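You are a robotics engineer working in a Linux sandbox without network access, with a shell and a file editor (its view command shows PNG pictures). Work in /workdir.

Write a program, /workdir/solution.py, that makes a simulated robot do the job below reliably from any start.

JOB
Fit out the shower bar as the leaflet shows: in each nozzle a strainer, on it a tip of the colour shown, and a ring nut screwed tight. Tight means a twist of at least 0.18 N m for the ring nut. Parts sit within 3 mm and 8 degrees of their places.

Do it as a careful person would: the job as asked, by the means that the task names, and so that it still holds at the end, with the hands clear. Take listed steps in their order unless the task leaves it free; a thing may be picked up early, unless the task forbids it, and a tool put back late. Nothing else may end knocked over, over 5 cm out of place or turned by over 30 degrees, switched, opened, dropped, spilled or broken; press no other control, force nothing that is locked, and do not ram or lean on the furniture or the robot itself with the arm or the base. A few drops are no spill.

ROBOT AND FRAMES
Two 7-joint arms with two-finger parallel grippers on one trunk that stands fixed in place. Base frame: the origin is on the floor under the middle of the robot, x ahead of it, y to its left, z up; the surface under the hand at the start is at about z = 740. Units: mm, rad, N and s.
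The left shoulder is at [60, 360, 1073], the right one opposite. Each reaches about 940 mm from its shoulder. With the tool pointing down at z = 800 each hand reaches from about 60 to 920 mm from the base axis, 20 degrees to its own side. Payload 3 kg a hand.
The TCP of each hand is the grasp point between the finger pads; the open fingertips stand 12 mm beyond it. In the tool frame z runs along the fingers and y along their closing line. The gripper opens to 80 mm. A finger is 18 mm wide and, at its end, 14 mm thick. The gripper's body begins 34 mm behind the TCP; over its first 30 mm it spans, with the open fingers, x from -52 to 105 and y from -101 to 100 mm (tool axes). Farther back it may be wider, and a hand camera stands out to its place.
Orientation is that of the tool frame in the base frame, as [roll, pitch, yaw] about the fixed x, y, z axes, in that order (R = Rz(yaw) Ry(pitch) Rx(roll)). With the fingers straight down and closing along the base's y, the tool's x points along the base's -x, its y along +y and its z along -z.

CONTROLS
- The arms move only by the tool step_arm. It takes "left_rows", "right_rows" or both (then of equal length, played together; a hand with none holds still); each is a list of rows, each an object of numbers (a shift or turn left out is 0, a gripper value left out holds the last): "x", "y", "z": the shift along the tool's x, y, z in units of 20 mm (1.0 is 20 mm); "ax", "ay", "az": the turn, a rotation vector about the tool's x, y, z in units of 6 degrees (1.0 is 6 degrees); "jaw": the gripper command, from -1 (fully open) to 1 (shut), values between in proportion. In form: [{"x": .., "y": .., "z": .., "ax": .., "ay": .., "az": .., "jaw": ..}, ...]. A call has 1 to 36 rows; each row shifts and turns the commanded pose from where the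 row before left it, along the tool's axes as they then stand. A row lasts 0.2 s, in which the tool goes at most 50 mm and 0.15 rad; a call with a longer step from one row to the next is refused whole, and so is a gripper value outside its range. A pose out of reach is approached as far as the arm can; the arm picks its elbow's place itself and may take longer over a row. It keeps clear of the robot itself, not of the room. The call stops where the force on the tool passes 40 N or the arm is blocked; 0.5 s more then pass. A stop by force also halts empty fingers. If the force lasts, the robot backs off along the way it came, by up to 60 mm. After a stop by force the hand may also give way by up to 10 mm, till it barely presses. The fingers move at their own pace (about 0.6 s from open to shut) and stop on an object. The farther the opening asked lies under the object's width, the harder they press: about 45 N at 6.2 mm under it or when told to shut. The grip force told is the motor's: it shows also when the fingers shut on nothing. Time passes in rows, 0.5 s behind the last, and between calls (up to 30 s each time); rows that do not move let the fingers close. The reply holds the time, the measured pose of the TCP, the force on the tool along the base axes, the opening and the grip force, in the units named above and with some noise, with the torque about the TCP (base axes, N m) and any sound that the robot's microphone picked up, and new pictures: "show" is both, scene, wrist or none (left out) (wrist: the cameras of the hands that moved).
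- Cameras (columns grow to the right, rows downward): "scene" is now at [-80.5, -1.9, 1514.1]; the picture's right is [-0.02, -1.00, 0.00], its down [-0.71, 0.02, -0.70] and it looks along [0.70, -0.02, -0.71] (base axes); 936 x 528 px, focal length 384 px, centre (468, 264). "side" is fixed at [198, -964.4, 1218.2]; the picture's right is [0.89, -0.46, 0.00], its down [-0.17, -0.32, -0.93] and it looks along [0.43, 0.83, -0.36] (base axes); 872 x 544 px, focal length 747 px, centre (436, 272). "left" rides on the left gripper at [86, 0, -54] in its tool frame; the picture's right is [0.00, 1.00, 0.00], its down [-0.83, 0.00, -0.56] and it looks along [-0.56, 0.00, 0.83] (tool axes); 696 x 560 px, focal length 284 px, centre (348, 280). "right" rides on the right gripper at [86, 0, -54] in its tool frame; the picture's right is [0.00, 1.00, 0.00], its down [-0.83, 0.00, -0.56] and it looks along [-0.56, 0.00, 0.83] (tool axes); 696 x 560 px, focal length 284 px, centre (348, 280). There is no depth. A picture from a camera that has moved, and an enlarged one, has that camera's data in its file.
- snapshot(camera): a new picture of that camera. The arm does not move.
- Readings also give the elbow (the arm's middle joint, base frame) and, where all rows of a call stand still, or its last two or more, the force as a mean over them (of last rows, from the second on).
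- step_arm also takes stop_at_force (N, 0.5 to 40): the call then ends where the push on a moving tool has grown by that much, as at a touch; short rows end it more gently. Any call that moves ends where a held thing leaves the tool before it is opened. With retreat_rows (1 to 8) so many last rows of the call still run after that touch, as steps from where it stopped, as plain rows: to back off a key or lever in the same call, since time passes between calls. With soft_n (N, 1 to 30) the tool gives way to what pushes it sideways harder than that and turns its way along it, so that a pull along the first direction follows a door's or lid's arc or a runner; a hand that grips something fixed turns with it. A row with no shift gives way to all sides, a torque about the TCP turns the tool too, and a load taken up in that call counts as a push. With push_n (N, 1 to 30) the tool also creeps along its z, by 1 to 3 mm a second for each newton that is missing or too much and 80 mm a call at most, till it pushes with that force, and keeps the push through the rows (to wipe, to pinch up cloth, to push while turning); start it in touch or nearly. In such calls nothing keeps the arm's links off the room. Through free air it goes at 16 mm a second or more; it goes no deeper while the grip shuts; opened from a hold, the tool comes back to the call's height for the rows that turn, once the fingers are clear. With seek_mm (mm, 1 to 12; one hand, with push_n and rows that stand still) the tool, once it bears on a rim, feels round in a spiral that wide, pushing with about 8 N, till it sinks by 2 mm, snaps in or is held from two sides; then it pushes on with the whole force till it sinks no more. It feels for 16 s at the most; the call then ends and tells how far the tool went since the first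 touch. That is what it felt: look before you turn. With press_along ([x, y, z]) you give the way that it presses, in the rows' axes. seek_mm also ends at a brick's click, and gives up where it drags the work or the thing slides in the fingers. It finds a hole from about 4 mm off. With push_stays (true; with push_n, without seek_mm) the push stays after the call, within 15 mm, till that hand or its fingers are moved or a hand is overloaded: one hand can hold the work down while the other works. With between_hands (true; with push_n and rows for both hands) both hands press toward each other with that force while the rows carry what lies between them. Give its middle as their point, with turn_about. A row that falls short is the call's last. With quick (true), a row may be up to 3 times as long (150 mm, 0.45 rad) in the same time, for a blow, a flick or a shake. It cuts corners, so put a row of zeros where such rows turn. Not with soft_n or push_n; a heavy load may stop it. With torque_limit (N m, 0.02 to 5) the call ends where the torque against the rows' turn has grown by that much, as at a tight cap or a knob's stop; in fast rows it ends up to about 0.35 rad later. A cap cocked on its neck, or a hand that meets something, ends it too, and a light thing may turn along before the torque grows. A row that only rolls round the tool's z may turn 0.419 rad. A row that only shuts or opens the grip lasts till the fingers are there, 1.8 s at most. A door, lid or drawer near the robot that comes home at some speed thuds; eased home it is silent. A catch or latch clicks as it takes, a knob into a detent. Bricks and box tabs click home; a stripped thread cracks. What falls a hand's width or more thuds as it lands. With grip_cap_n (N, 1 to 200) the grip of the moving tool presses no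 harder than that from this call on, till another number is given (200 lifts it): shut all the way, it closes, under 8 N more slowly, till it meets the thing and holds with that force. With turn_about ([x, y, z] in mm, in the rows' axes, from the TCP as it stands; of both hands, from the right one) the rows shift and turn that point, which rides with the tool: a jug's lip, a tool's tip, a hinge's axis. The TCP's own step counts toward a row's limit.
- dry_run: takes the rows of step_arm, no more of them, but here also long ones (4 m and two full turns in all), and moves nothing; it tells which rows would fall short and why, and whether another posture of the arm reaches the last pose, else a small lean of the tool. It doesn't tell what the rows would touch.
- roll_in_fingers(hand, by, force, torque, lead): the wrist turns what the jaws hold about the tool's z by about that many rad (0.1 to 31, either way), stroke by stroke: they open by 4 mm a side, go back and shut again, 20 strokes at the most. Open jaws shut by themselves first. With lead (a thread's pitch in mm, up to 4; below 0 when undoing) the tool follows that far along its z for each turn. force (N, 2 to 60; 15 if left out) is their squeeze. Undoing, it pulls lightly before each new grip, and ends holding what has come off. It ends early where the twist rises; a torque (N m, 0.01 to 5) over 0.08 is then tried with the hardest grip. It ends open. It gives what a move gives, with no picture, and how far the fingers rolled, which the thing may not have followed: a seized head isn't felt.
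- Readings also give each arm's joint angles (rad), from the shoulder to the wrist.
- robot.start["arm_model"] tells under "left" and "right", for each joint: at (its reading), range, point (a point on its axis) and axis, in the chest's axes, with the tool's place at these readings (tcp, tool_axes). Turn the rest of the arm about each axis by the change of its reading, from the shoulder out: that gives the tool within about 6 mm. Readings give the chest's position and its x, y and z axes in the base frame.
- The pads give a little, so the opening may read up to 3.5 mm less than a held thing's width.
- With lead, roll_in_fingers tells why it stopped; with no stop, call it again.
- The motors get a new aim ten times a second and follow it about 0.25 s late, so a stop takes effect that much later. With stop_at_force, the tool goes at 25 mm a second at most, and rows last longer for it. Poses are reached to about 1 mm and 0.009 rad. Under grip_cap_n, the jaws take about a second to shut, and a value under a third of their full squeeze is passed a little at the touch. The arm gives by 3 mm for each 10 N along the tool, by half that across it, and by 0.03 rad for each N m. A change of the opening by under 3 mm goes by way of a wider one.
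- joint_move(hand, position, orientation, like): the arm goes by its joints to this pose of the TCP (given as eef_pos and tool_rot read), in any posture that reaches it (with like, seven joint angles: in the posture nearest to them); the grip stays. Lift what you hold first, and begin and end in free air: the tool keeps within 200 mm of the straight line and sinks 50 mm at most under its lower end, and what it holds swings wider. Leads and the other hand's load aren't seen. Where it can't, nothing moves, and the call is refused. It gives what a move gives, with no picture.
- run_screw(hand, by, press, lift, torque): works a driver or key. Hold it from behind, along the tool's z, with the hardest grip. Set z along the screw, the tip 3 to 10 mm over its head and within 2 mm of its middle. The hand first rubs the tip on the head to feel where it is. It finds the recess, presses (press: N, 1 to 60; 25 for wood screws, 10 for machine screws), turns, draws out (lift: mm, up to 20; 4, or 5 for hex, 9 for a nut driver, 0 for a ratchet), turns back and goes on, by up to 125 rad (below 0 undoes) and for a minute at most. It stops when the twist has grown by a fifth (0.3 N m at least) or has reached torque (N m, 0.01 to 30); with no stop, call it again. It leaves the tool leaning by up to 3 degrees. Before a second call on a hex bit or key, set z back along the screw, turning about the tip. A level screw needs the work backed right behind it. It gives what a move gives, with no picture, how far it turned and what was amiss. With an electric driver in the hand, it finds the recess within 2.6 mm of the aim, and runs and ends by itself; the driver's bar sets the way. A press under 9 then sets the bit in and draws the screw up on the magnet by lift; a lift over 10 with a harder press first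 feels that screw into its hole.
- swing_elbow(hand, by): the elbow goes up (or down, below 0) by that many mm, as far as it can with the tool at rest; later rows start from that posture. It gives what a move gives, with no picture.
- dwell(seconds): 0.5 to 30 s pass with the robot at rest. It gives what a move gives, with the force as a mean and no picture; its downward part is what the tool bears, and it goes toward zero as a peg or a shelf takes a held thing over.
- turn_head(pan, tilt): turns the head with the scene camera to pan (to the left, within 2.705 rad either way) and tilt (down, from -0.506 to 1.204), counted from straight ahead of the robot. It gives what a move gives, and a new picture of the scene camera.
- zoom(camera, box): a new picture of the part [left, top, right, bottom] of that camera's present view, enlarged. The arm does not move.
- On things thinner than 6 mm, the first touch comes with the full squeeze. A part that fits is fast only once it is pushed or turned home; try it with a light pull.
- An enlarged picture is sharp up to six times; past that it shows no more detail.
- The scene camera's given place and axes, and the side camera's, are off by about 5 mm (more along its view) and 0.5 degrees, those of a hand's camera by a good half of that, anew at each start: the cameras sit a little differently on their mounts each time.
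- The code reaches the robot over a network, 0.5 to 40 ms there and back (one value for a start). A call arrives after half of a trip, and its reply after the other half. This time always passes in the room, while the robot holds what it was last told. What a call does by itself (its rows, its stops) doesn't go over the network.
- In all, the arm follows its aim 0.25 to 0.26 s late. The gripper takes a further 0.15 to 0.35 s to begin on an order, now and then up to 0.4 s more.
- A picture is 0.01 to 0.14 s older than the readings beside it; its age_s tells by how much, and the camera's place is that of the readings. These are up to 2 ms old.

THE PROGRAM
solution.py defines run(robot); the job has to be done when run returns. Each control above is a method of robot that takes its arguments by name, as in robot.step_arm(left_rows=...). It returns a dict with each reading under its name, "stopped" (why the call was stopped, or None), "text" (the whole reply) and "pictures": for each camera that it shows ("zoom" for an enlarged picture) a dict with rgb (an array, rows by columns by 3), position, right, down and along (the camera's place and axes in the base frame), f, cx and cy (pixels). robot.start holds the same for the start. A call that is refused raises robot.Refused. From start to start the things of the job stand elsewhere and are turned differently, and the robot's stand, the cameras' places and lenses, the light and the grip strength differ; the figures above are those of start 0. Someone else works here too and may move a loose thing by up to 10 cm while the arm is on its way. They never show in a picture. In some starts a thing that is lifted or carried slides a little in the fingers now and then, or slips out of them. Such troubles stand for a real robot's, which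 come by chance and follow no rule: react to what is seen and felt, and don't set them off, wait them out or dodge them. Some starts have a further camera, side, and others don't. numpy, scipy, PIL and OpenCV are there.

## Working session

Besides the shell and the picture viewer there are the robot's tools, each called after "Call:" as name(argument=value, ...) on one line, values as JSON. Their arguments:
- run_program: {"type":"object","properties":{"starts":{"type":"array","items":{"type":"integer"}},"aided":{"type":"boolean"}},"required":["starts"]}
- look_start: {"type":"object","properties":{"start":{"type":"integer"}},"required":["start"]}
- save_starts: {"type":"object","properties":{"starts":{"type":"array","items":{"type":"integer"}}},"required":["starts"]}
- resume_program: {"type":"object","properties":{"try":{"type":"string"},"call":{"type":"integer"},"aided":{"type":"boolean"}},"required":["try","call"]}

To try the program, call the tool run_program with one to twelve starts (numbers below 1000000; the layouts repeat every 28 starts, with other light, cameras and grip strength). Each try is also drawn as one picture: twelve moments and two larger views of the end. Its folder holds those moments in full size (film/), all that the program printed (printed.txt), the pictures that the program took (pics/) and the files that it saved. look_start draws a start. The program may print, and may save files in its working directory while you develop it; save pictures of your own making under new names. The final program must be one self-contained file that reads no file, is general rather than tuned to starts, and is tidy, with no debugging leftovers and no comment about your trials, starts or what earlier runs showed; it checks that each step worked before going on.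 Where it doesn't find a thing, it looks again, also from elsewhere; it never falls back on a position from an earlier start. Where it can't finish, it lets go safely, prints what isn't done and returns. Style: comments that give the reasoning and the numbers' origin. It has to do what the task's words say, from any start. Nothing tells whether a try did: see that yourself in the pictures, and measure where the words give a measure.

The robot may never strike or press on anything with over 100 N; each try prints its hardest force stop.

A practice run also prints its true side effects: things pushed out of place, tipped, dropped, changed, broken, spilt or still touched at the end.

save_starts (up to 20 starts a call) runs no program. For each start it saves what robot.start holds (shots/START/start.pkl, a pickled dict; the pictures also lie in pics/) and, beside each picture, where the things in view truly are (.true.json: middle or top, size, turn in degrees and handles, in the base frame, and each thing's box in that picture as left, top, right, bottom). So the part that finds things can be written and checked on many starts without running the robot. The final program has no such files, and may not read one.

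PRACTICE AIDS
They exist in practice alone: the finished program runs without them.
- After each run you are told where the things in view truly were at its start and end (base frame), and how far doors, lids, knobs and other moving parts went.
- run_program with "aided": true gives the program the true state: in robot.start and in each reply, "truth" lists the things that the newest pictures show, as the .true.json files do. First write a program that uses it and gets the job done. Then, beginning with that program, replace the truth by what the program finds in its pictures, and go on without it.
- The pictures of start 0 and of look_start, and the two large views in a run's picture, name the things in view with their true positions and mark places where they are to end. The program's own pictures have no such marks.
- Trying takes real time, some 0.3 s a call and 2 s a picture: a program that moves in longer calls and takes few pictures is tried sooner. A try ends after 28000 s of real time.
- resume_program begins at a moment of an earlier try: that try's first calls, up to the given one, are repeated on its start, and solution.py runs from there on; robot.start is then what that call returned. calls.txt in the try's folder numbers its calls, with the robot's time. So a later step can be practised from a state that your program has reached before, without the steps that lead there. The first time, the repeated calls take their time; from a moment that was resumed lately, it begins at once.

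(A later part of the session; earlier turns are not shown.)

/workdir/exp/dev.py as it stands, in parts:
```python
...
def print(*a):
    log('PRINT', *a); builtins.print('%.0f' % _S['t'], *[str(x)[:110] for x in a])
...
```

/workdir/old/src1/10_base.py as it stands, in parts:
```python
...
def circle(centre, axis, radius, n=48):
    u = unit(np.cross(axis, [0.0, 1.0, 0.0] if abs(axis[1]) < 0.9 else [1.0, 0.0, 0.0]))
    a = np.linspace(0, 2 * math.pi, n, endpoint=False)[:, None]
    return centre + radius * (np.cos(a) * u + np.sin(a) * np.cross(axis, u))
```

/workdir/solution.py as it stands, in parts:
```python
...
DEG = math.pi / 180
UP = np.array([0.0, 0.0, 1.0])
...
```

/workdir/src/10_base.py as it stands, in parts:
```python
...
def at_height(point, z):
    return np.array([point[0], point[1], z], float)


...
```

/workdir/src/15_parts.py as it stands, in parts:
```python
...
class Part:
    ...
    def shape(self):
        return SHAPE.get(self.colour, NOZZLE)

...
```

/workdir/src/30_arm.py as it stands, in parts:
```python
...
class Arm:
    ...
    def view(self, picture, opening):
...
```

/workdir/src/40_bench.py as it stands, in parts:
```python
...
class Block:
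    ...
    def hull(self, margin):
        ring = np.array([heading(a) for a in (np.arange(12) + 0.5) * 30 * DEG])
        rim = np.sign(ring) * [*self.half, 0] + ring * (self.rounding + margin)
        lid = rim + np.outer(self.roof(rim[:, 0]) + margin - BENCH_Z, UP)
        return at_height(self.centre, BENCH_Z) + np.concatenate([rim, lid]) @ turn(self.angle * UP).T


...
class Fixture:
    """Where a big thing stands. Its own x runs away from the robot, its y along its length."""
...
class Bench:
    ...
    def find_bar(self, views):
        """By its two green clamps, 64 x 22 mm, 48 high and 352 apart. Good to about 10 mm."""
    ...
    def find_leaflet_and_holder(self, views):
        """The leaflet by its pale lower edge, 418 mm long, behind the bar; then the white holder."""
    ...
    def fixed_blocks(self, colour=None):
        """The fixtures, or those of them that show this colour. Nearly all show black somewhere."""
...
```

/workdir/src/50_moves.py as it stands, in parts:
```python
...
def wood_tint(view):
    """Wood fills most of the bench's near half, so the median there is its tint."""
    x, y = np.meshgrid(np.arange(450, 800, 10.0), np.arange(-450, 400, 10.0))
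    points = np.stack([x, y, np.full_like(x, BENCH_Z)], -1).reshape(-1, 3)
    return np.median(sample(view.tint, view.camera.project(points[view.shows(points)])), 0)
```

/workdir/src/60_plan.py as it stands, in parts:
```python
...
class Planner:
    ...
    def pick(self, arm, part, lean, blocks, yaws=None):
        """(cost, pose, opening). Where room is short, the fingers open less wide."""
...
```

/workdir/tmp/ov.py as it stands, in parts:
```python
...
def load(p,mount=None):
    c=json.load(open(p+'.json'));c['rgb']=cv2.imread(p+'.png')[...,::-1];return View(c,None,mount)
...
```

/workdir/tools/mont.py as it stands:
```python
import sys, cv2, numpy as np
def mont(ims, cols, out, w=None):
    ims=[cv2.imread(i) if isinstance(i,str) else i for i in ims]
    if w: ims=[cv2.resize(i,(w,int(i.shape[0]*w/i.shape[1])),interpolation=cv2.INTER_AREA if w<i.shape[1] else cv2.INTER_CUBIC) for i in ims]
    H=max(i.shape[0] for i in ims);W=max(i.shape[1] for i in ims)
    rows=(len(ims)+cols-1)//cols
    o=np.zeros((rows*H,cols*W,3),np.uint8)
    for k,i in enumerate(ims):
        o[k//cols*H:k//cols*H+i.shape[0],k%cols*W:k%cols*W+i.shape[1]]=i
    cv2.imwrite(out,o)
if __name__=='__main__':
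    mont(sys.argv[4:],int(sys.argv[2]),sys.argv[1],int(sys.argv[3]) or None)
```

```bash
cd /workdir && cat src/20_vision.py; cat tmp/t8.py; cat exp/dev.py; nproc; free -g
```

```text
# ---------------------------------------------------------------------------------------------
# Pictures
# ---------------------------------------------------------------------------------------------

class Camera:
    """A pinhole camera. Pixel (0, 0) spans 0..1, so its middle is at 0.5."""

    def __init__(self, origin, axes, f, centre):
        self.origin, self.axes, self.f, self.centre = origin, axes, f, centre

    def remounted(self, mount):
        """The camera shifted (mm) and turned (rad) in its own axes."""
        return Camera(self.origin + self.axes @ mount[:3], self.axes @ turn(mount[3:]), self.f, self.centre)

    def depth(self, points):
        return (points - self.origin) @ self.axes[:, 2]

    def scale(self, point):
        """Pixels to the mm at that point."""
        return self.f / max(self.depth(point), 1.0)

    def project(self, points):
        d = (points - self.origin) @ self.axes
        return self.centre + self.f * d[..., :2] / np.maximum(d[..., 2:], 1.0)

    def ray(self, pixel):
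        d = self.axes @ np.append((pixel - self.centre) / self.f, 1.0)
        return d / length(d)

    def on_level(self, pixel, z):
        d = self.ray(pixel)
        return self.origin + d * (z - self.origin[2]) / min(d[2], -1e-3)


def sample(image, pixels):
    at = [pixels[..., 1] - 0.5, pixels[..., 0] - 0.5]
    return np.stack([map_coordinates(layer, at, order=1) for layer in cv2.split(image)], -1)


def pixels_of(mask):
    return np.argwhere(mask)[:, ::-1] + 0.5


def tint_of(rgb):
    log = np.log(cv2.GaussianBlur(rgb.astype(np.float32), (0, 0), 0.8) + 8)
    return np.dstack([log[..., 0] - log[..., 1], log[..., 2] - log[..., 1], log[..., 1]])


class View:
    """A picture with its camera.

    Colours are judged as log(R/G), log(B/G) and log G less the same for the bench's wood, which
    takes out colour cast and exposure. `hidden` marks where the hand is in the way.
    """

    def __init__(self, rgb, camera, wood):
        self.rgb, self.camera = rgb, camera
        self.size = np.array(rgb.shape[1::-1])
        self.tint = tint_of(rgb) - wood
        self.hidden = self.cover([])
        self.hand_tcp = self.hand_axes = None
        self._edges = None

    def shows(self, points, margin=2):
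        pixels = self.camera.project(points)
        return ((pixels >= margin) & (pixels < self.size - margin)).all(-1) & (self.camera.depth(points) > 5)

    def cover(self, lumps):
        """The pixels covered by convex lumps, each given by points on it."""
        mask = np.zeros(self.rgb.shape[:2], np.uint8)
        for points in lumps:
            pixels = self.camera.project(points[self.camera.depth(points) > 3]) - 0.5
            if len(pixels) > 2:
                hull = cv2.convexHull(np.round(np.clip(pixels, -2e4, 2e4) * 8).astype(np.int32))
                cv2.fillConvexPoly(mask, hull, 1, shift=3)
        return mask > 0

    def outline(self, part):
        return self.cover([part.hoops(lump) for lump in part.shape.lumps])

    def mask(self, colour):
        """The limits lie about halfway between the wood and each colour."""
        red, blue, light = cv2.split(self.tint)
        if colour == 'green':
            return (red < -0.4) & (blue < 0.25)
        if colour == 'red':
            return red > 0.45
        if colour == 'blue':
            return (red < -0.3) & (blue > 0.55)
        if colour == 'yellow':
            return (blue < -0.4) & (abs(red) < 0.35)
        if colour == 'black':
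            return (light - 2 * blue < -1.15) & (light < -0.35) & (abs(red + 0.1) < 0.3) & (blue < 0.55)
        return (blue > 0.16) & (light > -0.2) & (abs(red + 0.15) < 0.25)     # pale paper or plastic

    def patches(self, colour, blind):
        """The connected patches of a colour, each made convex: a nut's top often looks grey."""
        mask = (self.mask(colour) & ~blind).astype(np.uint8)
        if colour == 'black':            # thin dark seams and rims are not nuts
            mask = cv2.morphologyEx(mask, cv2.MORPH_OPEN, np.ones((3, 3), np.uint8))
        for contour in cv2.findContours(mask, cv2.RETR_EXTERNAL, cv2.CHAIN_APPROX_SIMPLE)[0]:
            if cv2.contourArea(contour) > 20:
                yield cv2.fillConvexPoly(np.zeros_like(mask), cv2.convexHull(contour), 1) > 0

    def edges(self, scale):
        """Gradient products xx, xy, yy: sharp, and levelled off and widened for a coarse search."""
        if self._edges is None:
            sigma = max(0.8, 0.12 * scale)
            image = cv2.GaussianBlur(self.rgb.astype(np.float32), (0, 0), sigma)
            light = cv2.GaussianBlur(image, (0, 0), 4 * sigma) + 10
            # Scaled so that a step by a given share of the light reads as about that share.
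            gy, gx = (g * 2.5 * sigma / light for g in np.gradient(image, axis=(0, 1)))
            sharp = np.dstack([(gx * gx).sum(-1), (gx * gy).sum(-1), (gy * gy).sum(-1)])
            # Levelling keeps the glints on the pipe from outvoting the faint edges of a dark part.
            even = sharp / (sharp[..., :1] + sharp[..., 2:] + 0.12 ** 2)
            self._edges = sharp, cv2.GaussianBlur(even, (0, 0), 0.25 * scale)
        return self._edges


def across(products, normals):
    """Squared gradient along the normals."""
    x, y = normals[..., 0], normals[..., 1]
    return products[..., 0] * x * x + 2 * products[..., 1] * x * y + products[..., 2] * y * y


@dataclass
class Marks:
    """Where the edges of a part were found in one view."""
    points: np.ndarray                   # on the part as it was supposed to lie
    normals: np.ndarray
    pixels: np.ndarray
    weights: np.ndarray
    scale: float
    support: float                       # near 0 on bare wood, 0.4 to 0.9 on the part

    def misfit(self, camera, points):
        """Distances across the edges. A stray edge counts less from 0.15 mm on, and as errors
        along one edge hang together, the whole view weighs like 16 points good to 0.15 mm."""
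        mm = ((camera.project(points) - self.pixels) * self.normals).sum(1) / self.scale
        share = self.weights / (self.weights.sum() + 1e-6)
        return np.sign(mm) * np.sqrt(np.log1p((mm / 0.15) ** 2) * 16 * share)


def find_marks(view, part, span, roam=0.0, above=-1.0):
    """Slide the part's edges over the picture by up to `roam` mm to where they agree best with
    it, then look for the strongest edge within `span` mm across each."""
    frame = frame_along(part.axis)
    points, tangents = part.shape.edges((view.camera.origin - part.foot) @ frame, above)
    points, tangents = part.foot + points @ frame.T, tangents @ frame.T
    scale = view.camera.scale(part.middle)
    pixels = view.camera.project(points)
    along = view.camera.project(points + 0.1 * tangents) - pixels
    along /= np.linalg.norm(along, axis=1, keepdims=True) + 1e-9
    normals = along[:, ::-1] * [1, -1]
    sharp, wide = view.edges(scale)

    ticks = np.arange(-roam, roam + 0.01, 0.4) * scale
    shifts = np.stack(np.meshgrid(ticks, ticks), -1).reshape(-1, 1, 2)
    cells = np.clip(pixels + shifts, 0, view.size - 1).astype(int)
    products = wide[cells[..., 1], cells[..., 0]]
    votes = (across(products, normals) - across(products, along)).sum(1) / max(len(points), 1)
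    pixels = pixels + shifts[votes.argmax()]

    steps = np.linspace(-span, span, 25)
    trail = pixels[:, None] + normals[:, None] * (steps * scale)[:, None]
    strength = np.sqrt(np.maximum(across(sample(sharp, trail), normals[:, None]), 0))
    peak, rows = strength.argmax(1), np.arange(len(points))
    weights = np.minimum(strength[rows, peak], 0.3) * (peak > 0) * (peak < len(steps) - 1)
    return Marks(points, normals, trail[rows, peak], weights, scale, float(votes.max()))


def fit_part(views, guess, slack, roam, frame=np.eye(3), pivot=None, above=-1.0):
    """The pose that puts the part's edges on those in the views, and how well they support it.

    slack holds how far the guess may be off: three shifts (mm) and three turns (rad, about the
    pivot) in the axes of the frame. Edges lower on the part than `above` are taken as hidden.
    """
    pivot = guess.middle if pivot is None else pivot
    slack = np.asarray(slack, float)

    def motion(q):
        return frame @ (q * slack)[:3], turn(frame @ (q * slack)[3:])

    def misfit(q):
        shift, rotation = motion(q)
        return np.concatenate([q] + [m.misfit(view.camera, pivot + shift + arms @ rotation.T)
                                     for view, m, arms in seen])

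    q = np.zeros(6)
    for span, reach in ((0.9, roam), (0.7, 0.0), (0.45, 0.0)):
        shift, rotation = motion(q)
        marks = [find_marks(view, guess.moved(shift, rotation, pivot), span, reach, above) for view in views]
        seen = [(view, m, (m.points - pivot - shift) @ rotation) for view, m in zip(views, marks)]
        q = least_squares(misfit, q, max_nfev=25).x
    part = guess.moved(*motion(q), pivot)
    return part, float(np.mean([find_marks(view, part, 0.3, 0.0, above).support for view in views]))


COMPASS = np.array([heading(a)[:2] for a in np.arange(24) * 15 * DEG])


def extent(pixels):
    """How far a convex outline reaches in each of 24 directions."""
    return (pixels @ COMPASS.T).max(0)


def outline_misfit(view, patch_extent, part):
    """By how many mm the part, posed so, would stand out from its patch, in each direction."""
    pixels = view.camera.project(part.hoops(sum(part.shape.lumps, [])))
    return (extent(pixels) - patch_extent) / view.camera.scale(part.core)


def any_pose(views, patches, colour):
    """The pose of a part that may lie any way, from its patches in two views.

    The outline gives a few likely poses; the edges sharpen them and tell a nut's ends apart.
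    """
    # The point nearest to both rays through the patches' middles.
    aside = [np.eye(3) - np.outer(ray, ray)
             for ray in (view.camera.ray(pixels_of(patch).mean(0)) for view, patch in zip(views, patches))]
    core = np.linalg.solve(sum(aside), sum(a @ view.camera.origin for a, view in zip(aside, views)))
    extents = [extent(pixels_of(patch)) for patch in patches]

    def posed(q, axis):
        part = Part(colour, core + q[:3], turn(frame_along(axis)[:, :2] @ q[3:] / 15) @ axis)
        return part.moved(part.foot - part.core)

    def misfit(q, axis):
        return np.concatenate([outline_misfit(view, e, posed(q, axis)) for view, e in zip(views, extents)])

    likely = []
    for axis in [UP, -UP] + [heading(a) for a in np.arange(8) * 45 * DEG]:
        fit = least_squares(misfit, np.zeros(5), args=(axis,), loss='cauchy', f_scale=0.6, max_nfev=25)
        part = posed(fit.x, axis)
        if all(part.axis @ other.axis < math.cos(6 * DEG) for other in likely):
            likely.append(part)
    return max((fit_part(views, part, (2, 2, 2, 0.1, 0.1, 0.1), 2.4) for part in likely), key=lambda fit: fit[1])
exec(open('/workdir/tools/lib.py').read())
import time
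class R: pass
def _p(p): return 'None' if p is None else 'y%.0f l%.0f' % (p.yaw / DEG, p.lean / DEG)
print(abs(tool_axes(.7,.3)-turn(.7*UP)@turn([0,-.3,0])@np.diag([-1.,1,-1])).max())
for s in map(int,sys.argv[1:]):
    r=R();r.start=pickle.load(open(f'shots/{s}/start.pkl','rb'))
    j=Job(r);c=j.crew
    for a in c.arms: a.wood=wood_tint(a.view(r.start['pictures'][a.side],80))
    views=[a.view(r.start['pictures'][a.side],80) for a in c.arms]
    b=c.bench;b.find_bar(views);b.find_leaflet_and_holder(views)
    b.bar=Fixture(np.array([b.holder.centre[0]//50*50+120,round((b.bar.centre[1]-30)/50)*50+30,740.]),0.)
    T={}
    for cam in('scene','left','right','side'):
        if os.path.exists(f'shots/{s}/pics/000_{cam}.true.json'):
            for t_ in json.load(open(f'shots/{s}/pics/000_{cam}.true.json'))['things']:T[(t_['name'],*t_['centre'])]=t_
    tips=['red','red','yellow','yellow','blue']
    for t_ in T.values():
        col={'nozzle strainer':'green','ring nut':'black'}.get(t_['name']) or (tips.pop(0) if t_['name']=='nozzle tip' else None)
        if col: b.loose.append(Part(col,at_height(t_['centre'],740),UP))
    print('start',s,len(b.loose),end=': ');t0=time.time()
    if j.missing(): print('missing');continue
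    out=[]
    for k in range(40):
        if not any(j.open_nozzles(col) for col in SHAPE):break
        try:m=j.next_move()
        except GiveUp as e: out.append('GIVEUP %s %s'%(e,[p.foot for p in b.loose]));break
        b.loose.remove(m.part)
        if m.nozzle is None:
            held=in_hand(m.part,m.pick.tcp,m.pick.axes);put=j.planner.set_down(m.arm,held,j.planner.free_spots(m.part.foot),b.blocks())[1]
            b.loose.append(Part(m.part.colour,at_height(put.carry(held.foot),740),UP))
            out.append('R%s%s(%s %.0f)'%(m.part.colour[:3],m.part.foot[:2],_p(m.pick),m.cost))
        else:
            b.stacks[m.nozzle].append(Part(m.part.colour,b.nozzle(m.nozzle).foot+SEAT[m.part.shape]*UP,UP))
            out.append('%s%d%s'%(m.arm.side[0],m.nozzle,'' if m.cost<2.5 else '(%s>%s %.0f)'%(_p(m.pick),_p(m.put),m.cost)))
            if m.part.shape is NUT:
                a,p,st=j.planner.strokes(m.nozzle)
                if st<4.8:out.append('S%s%.0f/%.0f'%(a.side[0],p.lean/DEG,st/DEG))
    print(*out,'%.0fs'%(time.time()-t0))


# ======== development harness (not part of the solution) ========
import builtins, sys, time, traceback, pickle
np.set_printoptions(precision=2, suppress=True, linewidth=220)
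_LOG = open('log.txt', 'w'); _S = dict(t=0.0, n=0, truth=None, depth=0, job=None, calls=0)
def log(*a):
    builtins.print('%6.1f' % _S['t'], ' ' * _S['depth'], *a, file=_LOG, flush=True)
def print(*a):
    log('PRINT', *a); builtins.print('%.0f' % _S['t'], *[str(x)[:110] for x in a])
def _p(p): return 'None' if p is None else '%s y%.0f l%.0f' % (p.tcp.round(1), p.yaw / DEG, p.lean / DEG)
def _part(p): return '%s %s t%.1f' % (p.colour, p.foot.round(1), p.tilt / DEG)
def _desc(a):
    if isinstance(a, Move): return 'Move(%.1f %s %s pick %s op %s put %s noz %s)' % (a.cost, a.arm and a.arm.side, _part(a.part), _p(a.pick), a.opening, _p(a.put), a.nozzle)
    if isinstance(a, Part): return _part(a)
    if isinstance(a, Pose): return _p(a)
    if isinstance(a, Arm): return a.side
    return str(a)[:40]
def _trace(cls, name):
    f = getattr(cls, name)
    def g(self, *a, **k):
        log(name, *[_desc(x) for x in a]); _S['depth'] += 1
        try: return f(self, *a, **k)
        finally: _S['depth'] -= 1
    setattr(cls, name, g)
for _n in ('search', 'examine', 'fetch', 'put_down', 'screw', 'free_hands', 'let_go', 'stand_back'): _trace(Job, _n)
_fit = Job.fit
def _fit2(self, move):
    log('fit'); _S['depth'] += 1
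    try: return _fit(self, move)
    finally: _S['depth'] -= 1
Job.fit = _fit2
_note = Arm.note
def _note2(self, reply):
    _note(self, reply); _S['t'] = max(_S['t'], reply['t']); _S['truth'] = reply.get('truth', _S['truth'])
Arm.note = _note2
_play = Arm.play
def _play2(self, frames, opening=None, **k):
    r = _play(self, frames, opening, **k)
    extra = [l[:100] for l in self.reply['text'].split('\n') if any(w in l for w in ('sound', 'heard', 'thud', 'click', 'crack'))]
    if r or extra or 'torque_limit' in k or k.get('stop_at_force', 9) < 4 or opening == 0:
        log('play', len(frames), k, _p(self.pose), 'err', (self.tcp - frames[-1][0]).round(1), 'w', self.opening, 'F', self.force, 'M', self.moment, (r or '')[:85], *extra)
    return r
Arm.play = _play2
_cal = Crew.calibrate
def _cal2(s, arm):
    q, m = _cal(s, arm); log('cal', arm.side, q[:3], q[3:6] / DEG, q[6:9], round(q[9] / DEG, 2), 'n', len(m) // 2, 'med', np.median(abs(m)).round(3), 'max', abs(m).max().round(2), 'off', arm.offset, 'bias', arm.bias)
Crew.calibrate = _cal2
_gb = Crew.get_bearings
def _gb2(s):
    _gb(s); log('bar', s.bench.bar, 'leaflet', s.bench.leaflet, 'holder', s.bench.holder)
Crew.get_bearings = _gb2
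_upd = Bench.update
def _upd2(s, view):
    old = list(s.loose); _upd(s, view)
    new, gone = [p for p in s.loose if p not in old], [p for p in old if p not in s.loose]
    if new or gone: log('update +', *['%s%s/%.0f' % (p.colour, p.foot[:2].round(), p.doubt) for p in new], '-', *['%s%s' % (p.colour, p.foot[:2].round()) for p in gone])
Bench.update = _upd2
_fp = fit_part
_VIEWS = []
def fit_part(views, guess, slack, roam, frame=np.eye(3), pivot=None, above=-1.0):
    part, support = _fp(views, guess, slack, roam, frame, pivot, above)
    who = sys._getframe(1).f_code.co_name
    if who in ('calibrate', '<genexpr>') : return part, support
    _S['n'] += 1; t = ''
    if _S['truth']:
        near = [x for x in _S['truth'] if x['name'] == {STRAINER: 'nozzle strainer', TIP: 'nozzle tip', NUT: 'ring nut'}.get(part.shape)]
        if near:
            x = min(near, key=lambda x: length(x['centre'] - part.middle)); t = 'truth %s t%s' % ((x['centre'] - part.middle).round(1), x['tilt'])
    log('#%d' % _S['n'], who, _part(part), 'd', (part.foot - guess.foot), 's %.2f' % support, t)
    v = views[0]; img = np.clip(v.rgb[..., ::-1] * 1.3, 0, 255).astype(np.uint8).copy()
    for uv in v.camera.project(find_marks(v, part, .3, 0, above).points):
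        cv2.circle(img, tuple(np.round((uv - .5) * 8).astype(int).tolist()), 9, (255, 0, 255), -1, cv2.LINE_AA, 3)
    cv2.putText(img, '#%d %s %.2f' % (_S['n'], who, support), (8, 28), 0, .9, (255, 255, 255), 2)
    cv2.imwrite('f%03d.jpg' % _S['n'], img, [1, 80])
    _VIEWS.append(dict(n=_S['n'], who=who, guess=(guess.colour, guess.foot, guess.axis), fit=(part.foot, part.axis), support=support, slack=slack, roam=roam, frame=frame, pivot=pivot, above=above,
                       cams=[(v.camera.origin, v.camera.axes, v.camera.f, v.camera.centre) for v in views], hand=(v.hand_tcp, v.hand_axes)))
    return part, support
_ap = any_pose
def any_pose(views, patches, colour):
    part, support = _ap(views, patches, colour); log('any_pose', _part(part), part.axis, 's %.2f' % support); return part, support
def run(robot):
    t0 = time.time()
    try:
        job = _S['job'] = Job(robot)
        for hook in HOOKS: hook(job)
        job.run()
    except Exception:
        log(traceback.format_exc()); raise
    finally:
        pickle.dump(_VIEWS, open('fits.pkl', 'wb')); log('real', round(time.time() - t0), 'cpu', round(time.process_time()))
HOOKS = []
2
               total        used        free      shared  buff/cache   available
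Mem:               3           0           3           0           0           3
Swap:              0           0           0
```

View /workdir/start0/pics/000_side.png

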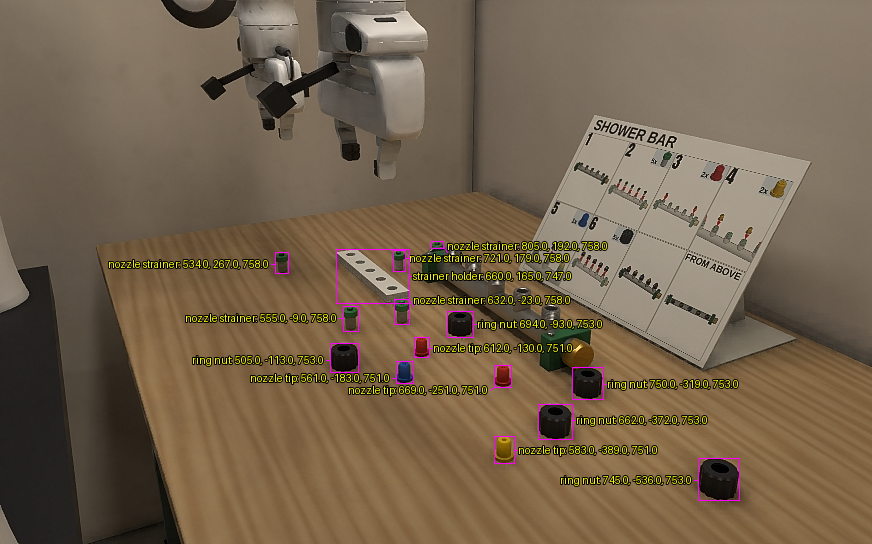

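```bash
cd /workdir && cat tools/lib.py && cat > tmp/lay.py <<'EOF'
exec(open('/workdir/tools/lib.py').read())
class R: pass
def setup(s):
    r=R();r.start=pickle.load(open(f'/workdir/shots/{s}/start.pkl','rb'))
    j=Job(r);c=j.crew
    for a in c.arms: a.wood=wood_tint(a.view(r.start['pictures'][a.side],80))
    views=[a.view(r.start['pictures'][a.side],80) for a in c.arms]
    b=c.bench;b.find_bar(views);b.find_leaflet_and_holder(views)
    b.bar=Fixture(np.array([b.holder.centre[0]//50*50+120,round((b.bar.centre[1]-30)/50)*50+30,740.]),0.)
    T={}
    for cam in('scene','left','right','side'):
        if os.path.exists(f'/workdir/shots/{s}/pics/000_{cam}.true.json'):
            for t_ in json.load(open(f'/workdir/shots/{s}/pics/000_{cam}.true.json'))['things']:T[(t_['name'],*t_['centre'])]=t_
    tips=['red','red','yellow','yellow','blue']
    for t_ in T.values():
        col={'nozzle strainer':'green','ring nut':'black'}.get(t_['name']) or (tips.pop(0) if t_['name']=='nozzle tip' else None)
        if col: b.loose.append(Part(col,at_height(t_['centre'],740),UP))
    return j,T
if __name__=='__main__':
    import matplotlib
EOF
python3 -c "import matplotlib; print(matplotlib.__version__)"; python3 - <<'EOF'
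import json
d=json.load(open('/workdir/shots/0/pics/000_scene.true.json'))
for t in d['things']: print(t)
print({k:v for k,v in d.items() if k!='things'})
EOF
```

```text
import glob, json, pickle, sys, os
os.chdir('/workdir')
for f in sorted(glob.glob('src/*.py')):
    exec(compile(open(f).read(), f, 'exec'))
np.set_printoptions(precision=2, suppress=True, linewidth=170)
def load_pic(path):
    c = json.load(open(path[:-4] + '.json')); c['rgb'] = cv2.imread(path)[..., ::-1].copy(); return c
def cam_of(p):
    return Camera(np.array(p['position'], float), np.stack([p['right'], p['down'], p['along']], 1), float(p['f']), np.array([p['cx'], p['cy']], float))
def draw(view, parts, above=-1.0, img=None, col=(255, 0, 255), gain=1.0):
    img = np.clip(view.rgb[..., ::-1] * gain, 0, 255).astype(np.uint8).copy() if img is None else img
    for part in parts:
        m = find_marks(view, part, 0.3, 0, above)
        for uv in view.camera.project(m.points):
            cv2.circle(img, tuple(np.round((uv - .5) * 8).astype(int).tolist()), 9, col, -1, cv2.LINE_AA, 3)
    return img
sys.path.insert(0, 'tools')
from mont import mont
def view_of(d):
    v = View(cv2.imdecode(d['png'], 1), Camera(*d['cam']), d['wood'])
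    v.hidden = np.unpackbits(d['hidden'])[:v.hidden.size].reshape(v.hidden.shape) > 0
    return v
def groups(starts, tag, run='009'):
    out = []
    for s in starts:
        last = None
        for d in pickle.load(open(f'runs/{run}_start{s}/data.pkl', 'rb'))['data']:
            if d['tag'] == tag:
                if last != d['id'] or len(out[-1]) == 3: out.append([])
                out[-1].append(d); d['start'] = s
            last = d['id'] if d['tag'] == tag else None
    return out
{'name': 'nozzle strainer', 'centre': [534.0, 267.0, 758.0], 'size': [22.0, 22.0, 36.0], 'yaw': 77.0, 'tilt': 0, 'foot_top_z': [740.0, 776.0], 'box': [351, 297, 361, 310]}
{'name': 'nozzle tip', 'centre': [669.0, -251.0, 751.0], 'size': [20.0, 20.0, 22.0], 'yaw': 43.0, 'tilt': 0, 'foot_top_z': [740.0, 762.0], 'box': [546, 262, 554, 272]}
{'name': 'nozzle strainer', 'centre': [805.0, 192.0, 758.0], 'size': [22.0, 22.0, 36.0], 'yaw': 105.0, 'tilt': 0, 'foot_top_z': [740.0, 776.0], 'box': [394, 228, 402, 239]}
{'name': 'nozzle tip', 'centre': [822.0, -215.0, 751.0], 'size': [20.0, 20.0, 22.0], 'yaw': 76.0, 'tilt': 0, 'foot_top_z': [740.0, 762.0]}
{'name': 'nozzle strainer', 'centre': [721.0, 179.0, 758.0], 'size': [22.0, 22.0, 36.0], 'yaw': 11.0, 'tilt': 0, 'foot_top_z': [740.0, 776.0], 'box': [395, 247, 403, 258]}
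{'name': 'nozzle tip', 'centre': [561.0, -183.0, 751.0], 'size': [20.0, 20.0, 22.0], 'yaw': 93.0, 'tilt': 0, 'foot_top_z': [740.0, 762.0], 'box': [527, 292, 536, 302]}
{'name': 'nozzle strainer', 'centre': [632.0, -23.0, 758.0], 'size': [22.0, 22.0, 36.0], 'yaw': -17.0, 'tilt': 0, 'foot_top_z': [740.0, 776.0], 'box': [466, 269, 475, 281]}
{'name': 'nozzle tip', 'centre': [583.0, -389.0, 751.0], 'size': [20.0, 20.0, 22.0], 'yaw': -26.0, 'tilt': 0, 'foot_top_z': [740.0, 762.0], 'box': [602, 285, 612, 296]}
{'name': 'nozzle strainer', 'centre': [555.0, -9.0, 758.0], 'size': [22.0, 22.0, 36.0], 'yaw': -176.0, 'tilt': 0, 'foot_top_z': [740.0, 776.0], 'box': [461, 290, 470, 303]}
{'name': 'nozzle tip', 'centre': [612.0, -130.0, 751.0], 'size': [20.0, 20.0, 22.0], 'yaw': 180.0, 'tilt': 0, 'foot_top_z': [740.0, 762.0], 'box': [505, 277, 514, 287]}
{'name': 'ring nut', 'centre': [745.0, -536.0, 753.0], 'size': [35.0, 35.0, 26.0], 'yaw': 43.0, 'tilt': 0, 'foot_top_z': [740.0, 765.0], 'box': [635, 241, 650, 255]}
{'name': 'ring nut', 'centre': [505.0, -113.0, 753.0], 'size': [35.0, 35.0, 26.0], 'yaw': -178.0, 'tilt': 0, 'foot_top_z': [740.0, 765.0], 'box': [499, 305, 515, 322]}
{'name': 'ring nut', 'centre': [694.0, -93.0, 753.0], 'size': [35.0, 35.0, 26.0], 'yaw': 174.0, 'tilt': 0, 'foot_top_z': [740.0, 765.0], 'box': [488, 253, 501, 268]}
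{'name': 'ring nut', 'centre': [750.0, -319.0, 753.0], 'size': [35.0, 35.0, 26.0], 'yaw': 160.0, 'tilt': 0, 'foot_top_z': [740.0, 765.0], 'box': [562, 240, 576, 254]}
{'name': 'ring nut', 'centre': [662.0, -372.0, 753.0], 'size': [35.0, 35.0, 26.0], 'yaw': -31.0, 'tilt': 0, 'foot_top_z': [740.0, 765.0], 'box': [587, 261, 602, 276]}
{'name': 'strainer holder', 'centre': [660.0, 165.0, 747.0], 'size': [230.0, 40.0, 15.0], 'yaw': -90.0, 'tilt': 0, 'foot_top_z': [740.0, 755.0], 'box': [359, 263, 444, 277]}
{'time_s': 0.0}Traceback (most recent call last):
  File "<string>", line 1, in <module>
    import matplotlib; print(matplotlib.__version__)
    ^^^^^^^^^^^^^^^^^
ModuleNotFoundError: No module named 'matplotlib'
```

```bash
cd /workdir && cat > tmp/plan1.py <<'EOF'
exec(open('/workdir/tmp/lay.py').read().split("if __name__")[0])
import time
COL={'green':(0,160,0),'red':(0,0,220),'yellow':(0,200,220),'blue':(220,0,0),'black':(0,0,0)}
def plan_img(b,extra=None,sc=0.55):
    img=np.full((int(620*sc),int(1300*sc),3),235,np.uint8)
    P=lambda p:np.stack([(650-p[...,1])*sc,(1050-p[...,0])*sc],-1).round().astype(np.int32)
    for bl in b.fixed_blocks():
        cv2.polylines(img,[cv2.convexHull(P(bl.hull(0)))],True,(120,120,120),1)
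    for p in b.loose:
        cv2.circle(img,tuple(P(p.foot).tolist()),int(p.shape.radius*sc),COL[p.colour],-1)
    return img,P
imgs=[]
for s in range(14):
    j,T=setup(s);b=j.bench
    img,P=plan_img(b)
    out=[]
    for p in b.loose:
        bl=b.fixed_blocks()
        best=min(((j.planner.pick(a,p,l,bl)[0],l) for l in LEANS for a in j.crew.arms))
        if best[0]>3:
            u=(p.foot-b.bar.centre)
            out.append('%s(%.0f,%.0f):%.1f l%.0f'%(p.colour[:3],u[0],u[1],best[0],best[1]/DEG))
            cv2.circle(img,tuple(P(p.foot).tolist()),16,(255,0,255) if best[0]>99 else (255,200,0),1)
    print(s,b.bar.centre[:2],'leaf %.0f %.0f'%(b.leaflet.centre[0]-b.bar.centre[0],b.leaflet.angle/DEG),*out)
    cv2.putText(img,str(s),(5,25),0,.8,(0,0,0),2)
    imgs.append(img)
cv2.imwrite('tmp/plan1.png',np.vstack([np.hstack(imgs[i:i+2]) for i in range(0,14,2)][:7]))
EOF
time python3 tmp/plan1.py
```

```text
0 [770. -70.] leaf 144 2 red(52,-145):inf l-56
1 [ 770. -120.] leaf 106 -4
2 [770. -70.] leaf 64 3 blu(-23,-77):inf l-56
3 [770. 130.] leaf 102 14 gre(-32,116):inf l-56
4 [770. -70.] leaf 110 -6 yel(-34,35):4.7 l-14 gre(-34,-118):5.7 l14 bla(177,-246):inf l-56
5 [ 770. -120.] leaf 132 -3 bla(54,8):inf l-56
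6 [770. -20.] leaf 124 2 blu(52,-93):inf l-56
7 [770. -70.] leaf 132 -2 gre(-30,84):inf l-56 red(-34,27):5.0 l-14 bla(52,33):inf l-56
8 [770.  30.] leaf 122 3 bla(45,-83):inf l-56
9 [ 770. -120.] leaf 122 2 yel(-28,130):inf l-56 gre(51,140):inf l-56 bla(41,-70):4.5 l0
10 [770.  30.] leaf 154 -2 yel(93,-28):inf l-56 gre(49,4):inf l-56 bla(-44,-122):3.3 l-7
11 [770. -20.] leaf 134 2 gre(-28,91):inf l-56 yel(44,18):inf l-56 bla(70,-103):5.5 l14
12 [820. -70.] leaf 150 0 gre(-35,115):5.2 l21 gre(-6,221):3.7 l0 red(69,164):inf l-56 bla(76,-1):inf l-56
13 [ 770. -170.] leaf 128 2 red(81,11):inf l-56 yel(36,-27):5.0 l-7 blu(-29,42):inf l-56
real	1m3.925s
user	1m1.479s
sys	0m1.583s
```

View /workdir/tmp/plan1.png

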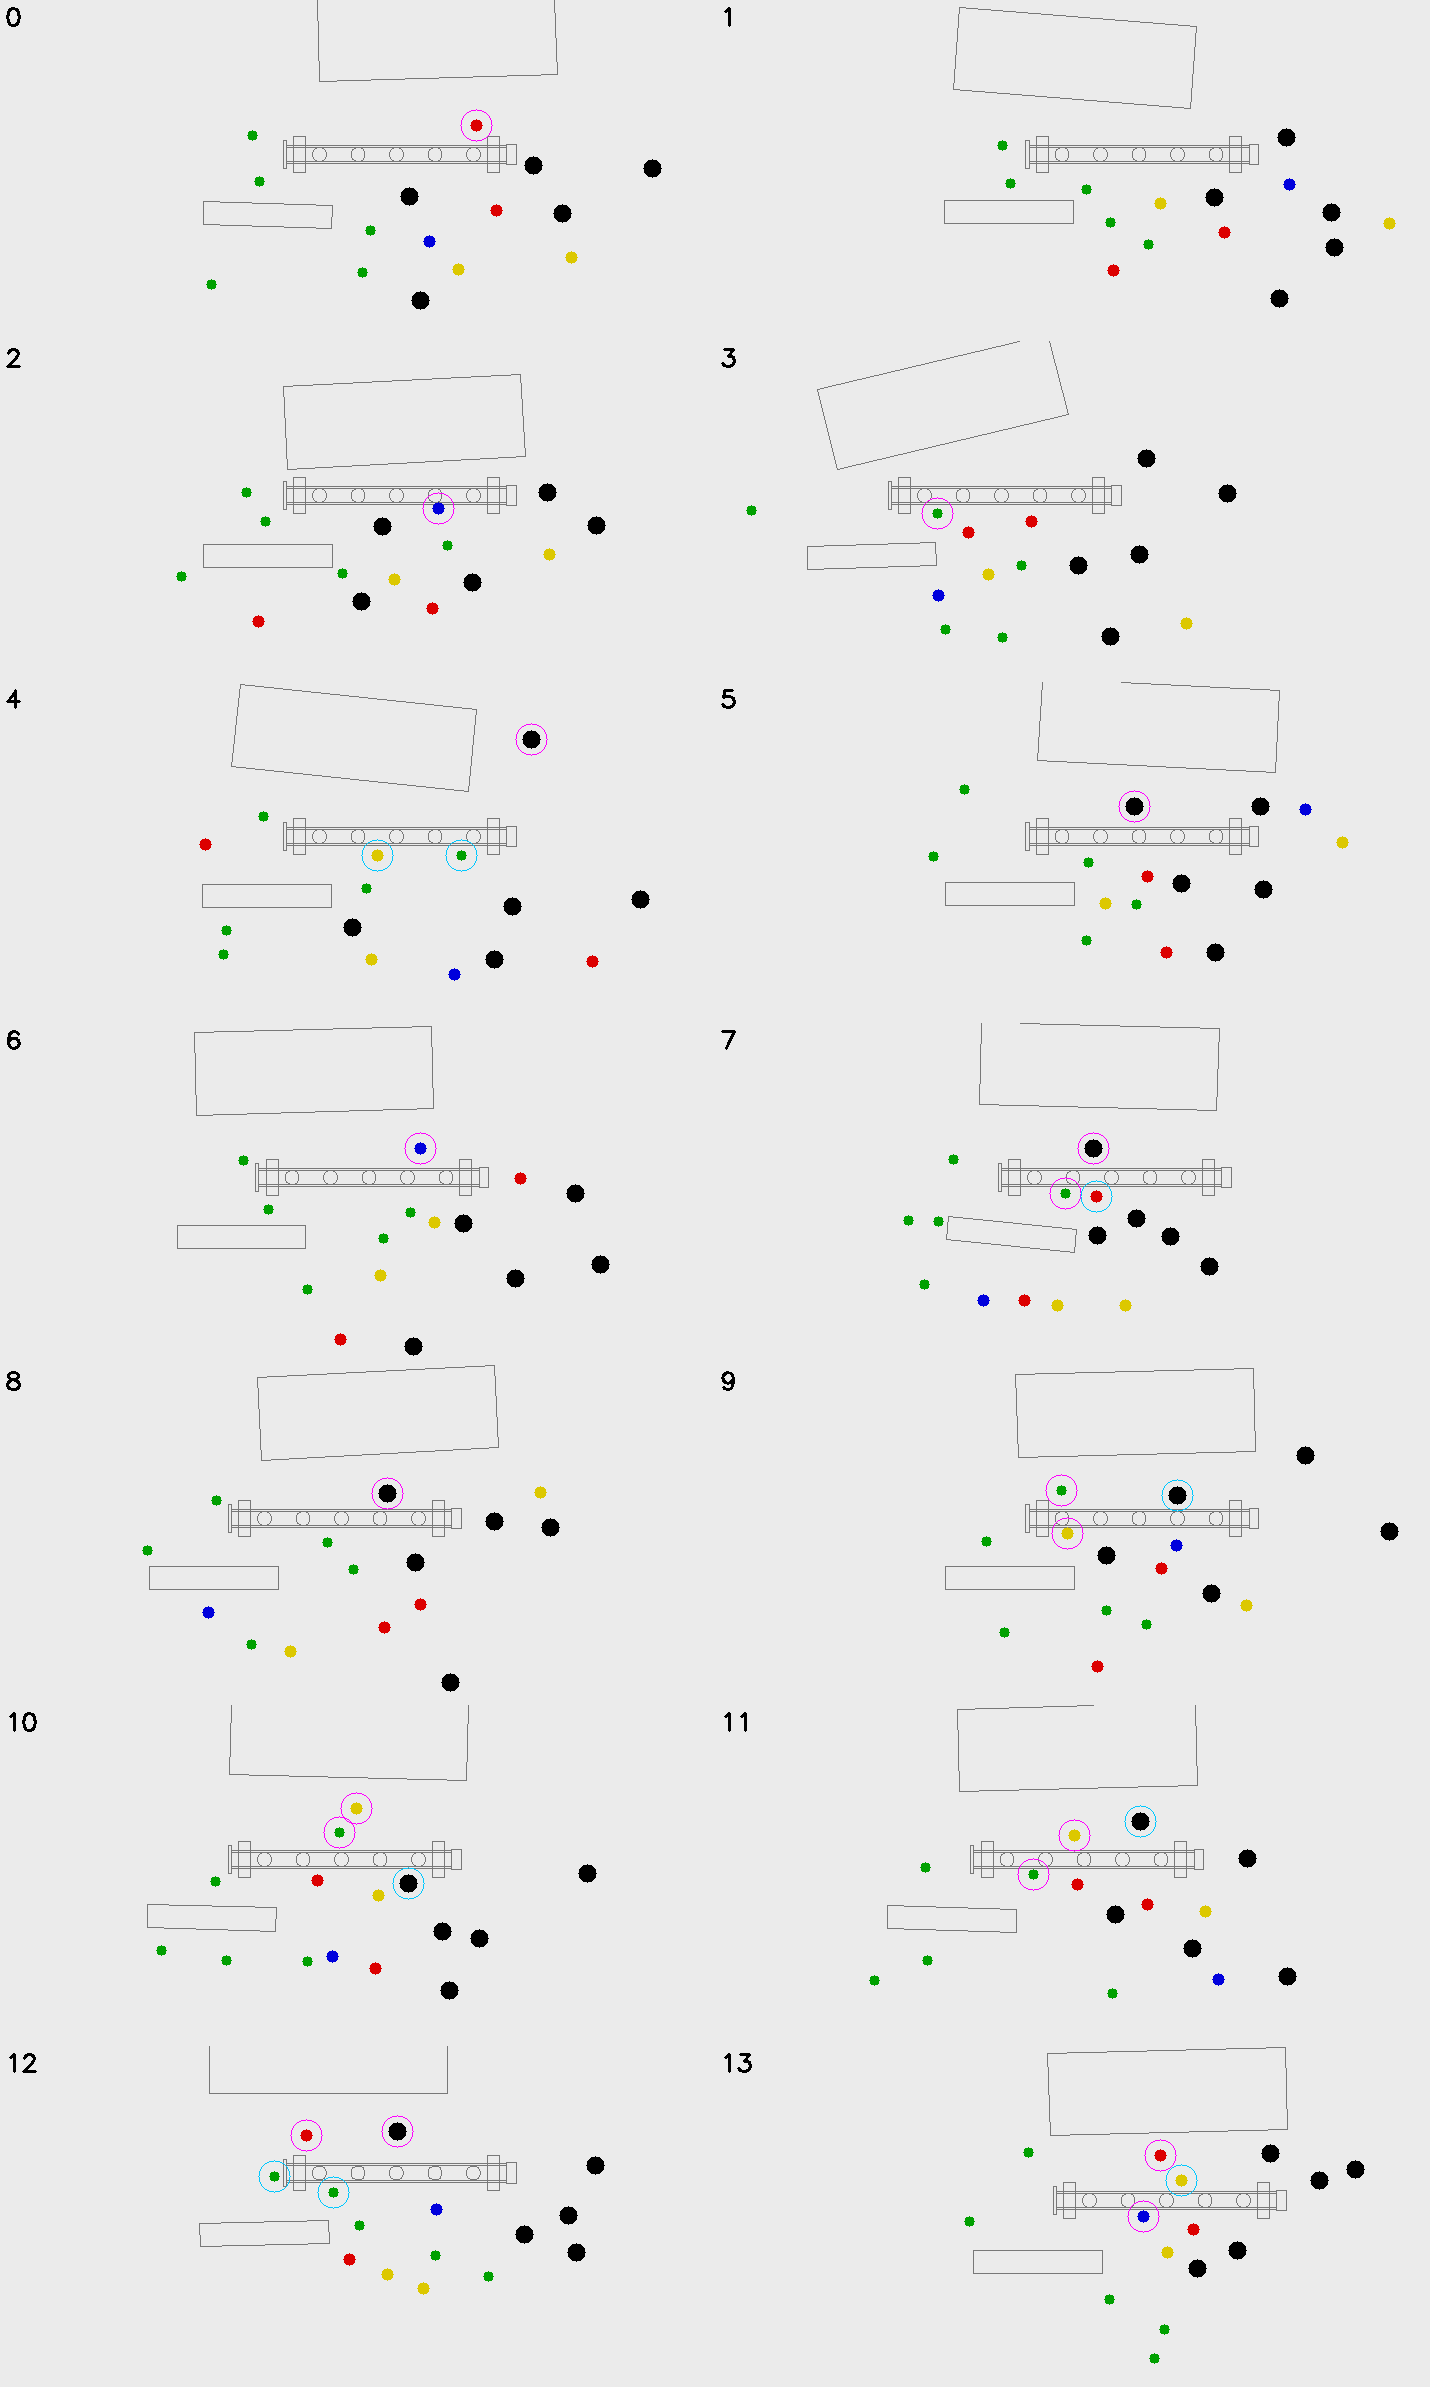

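```bash
cd /workdir && ls runs exp; ls runs/*/pics | head -80; python3 - <<'EOF'
import pickle
for s in range(14):
    d=pickle.load(open(f'/workdir/shots/{s}/start.pkl','rb'))
    print(s,d['chest position'],list(d['pictures']),d['right_eef_pos'])
print(d['arm_model']['right'])
EOF
```

```text
exp:
dev.py
e1.py
e2.py
e3.py
e4.py
x.py

runs:
002_start0
003_start0
004_start0
005_start0
006_start0
007_start0
008_start1
008_start2
008_start4
008_start5
008_start6
008_start9
009_start0
009_start12
009_start2
009_start3
009_start4
009_start7
runs/002_start0/pics:
000_left.json
000_left.png
000_right.json
000_right.png
000_scene.json
000_scene.png
000_side.json
000_side.png
001_zoom.json
001_zoom.png
004_scene.json
004_scene.png
005_zoom.json
005_zoom.png
006_zoom.json
006_zoom.png
007_zoom.json
007_zoom.png

runs/003_start0/pics:
000_left.json
000_left.png
000_right.json
000_right.png
000_scene.json
000_scene.png
000_side.json
000_side.png
001_zoom.json
001_zoom.png
004_scene.json
004_scene.png
005_zoom.json
005_zoom.png
006_zoom.json
006_zoom.png
007_zoom.json
007_zoom.png
008_right.json
008_right.png
009_zoom.json
009_zoom.png
010_right.json
010_right.png
011_zoom.json
011_zoom.png
012_right.json
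012_right.png
014_zoom.json
014_zoom.png
015_right.json
015_right.png
016_zoom.json
016_zoom.png
017_zoom.json
017_zoom.png
018_zoom.json
018_zoom.png

runs/004_start0/pics:
000_left.json
000_left.png
000_right.json
000_right.png
000_scene.json
000_scene.png
000_side.json
000_side.png
011_zoom.json
011_zoom.png
015_zoom.json
015_zoom.png
018_zoom.json
018_zoom.png
022_zoom.json
022_zoom.png
025_zoom.json
025_zoom.png
029_zoom.json
0 [0.0, -0.0, 1073.1] ['scene', 'right', 'left', 'side'] [497.8, -234.4, 1048.7]
1 [-0.2, -0.1, 1072.9] ['scene', 'right', 'left', 'side'] [453.4, -260.1, 1084.6]
2 [-0.0, 0.0, 1073.2] ['scene', 'right', 'left', 'side'] [477.4, -310.5, 1072.3]
3 [-0.2, 0.1, 1072.8] ['scene', 'right', 'left', 'side'] [540.8, -229.8, 1105.3]
4 [-0.0, -0.1, 1073.0] ['scene', 'right', 'left', 'side'] [598.3, -222.4, 1044.6]
5 [-0.1, 0.1, 1073.1] ['scene', 'right', 'left', 'side'] [409.4, -342.9, 1067.6]
6 [0.2, -0.0, 1073.1] ['scene', 'right', 'left', 'side'] [536.8, -292.7, 1008.9]
7 [0.0, 0.0, 1072.8] ['scene', 'right', 'left', 'side'] [535.6, -173.7, 1113.7]
8 [0.2, 0.0, 1072.8] ['scene', 'right', 'left', 'side'] [595.1, -158.5, 1060.7]
9 [0.0, -0.1, 1072.9] ['scene', 'right', 'left', 'side'] [565.1, -328.7, 1103.7]
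10 [-0.0, -0.1, 1073.0] ['scene', 'right', 'left', 'side'] [599.7, -164.5, 1036.1]
11 [-0.1, 0.0, 1072.8] ['scene', 'right', 'left', 'side'] [570.5, -264.7, 1103.0]
12 [-0.1, 0.1, 1072.9] ['scene', 'right', 'left', 'side'] [546.9, -394.7, 1087.2]
13 [-0.1, 0.1, 1072.8] ['scene', 'right', 'left', 'side'] [466.6, -402.9, 1112.4]
{'at': [-0.10786, -0.45605, 0.00175, 2.42688, 0.0007, 1.17077, -0.10699], 'range': [[-2.86234, 2.86234], [-1.72788, 1.72788], [-2.86234, 2.86234], [0.10472, 3.03687], [-2.86234, 2.86234], [-0.57596, 3.12414], [-3.64774, 2.07694]], 'point': [[60.0, -360.0, 0.0], [60.0, -360.0, 0.0], [-78.3, -345.0, 283.7], [-4.7, -352.9, 320.0], [378.9, -393.9, 246.4], [378.9, -393.9, 246.4], [466.4, -403.2, 139.4]], 'axis': [[0.0, 0.0, 1.0], [0.1076, 0.9942, 0.0], [-0.4378, 0.0474, 0.8978], [0.1061, 0.9944, -0.0007], [0.9158, -0.098, -0.3896], [0.1064, 0.9943, -0.0001], [-0.0002, 0.0, -1.0]], 'slides': [False, False, False, False, False, False, False], 'tcp': [466.4, -403.2, 39.4], 'tool_axes': [[-1.0, -0.0004, 0.0002], [-0.0004, 1.0, 0.0], [-0.0002, 0.0, -1.0]]}
```

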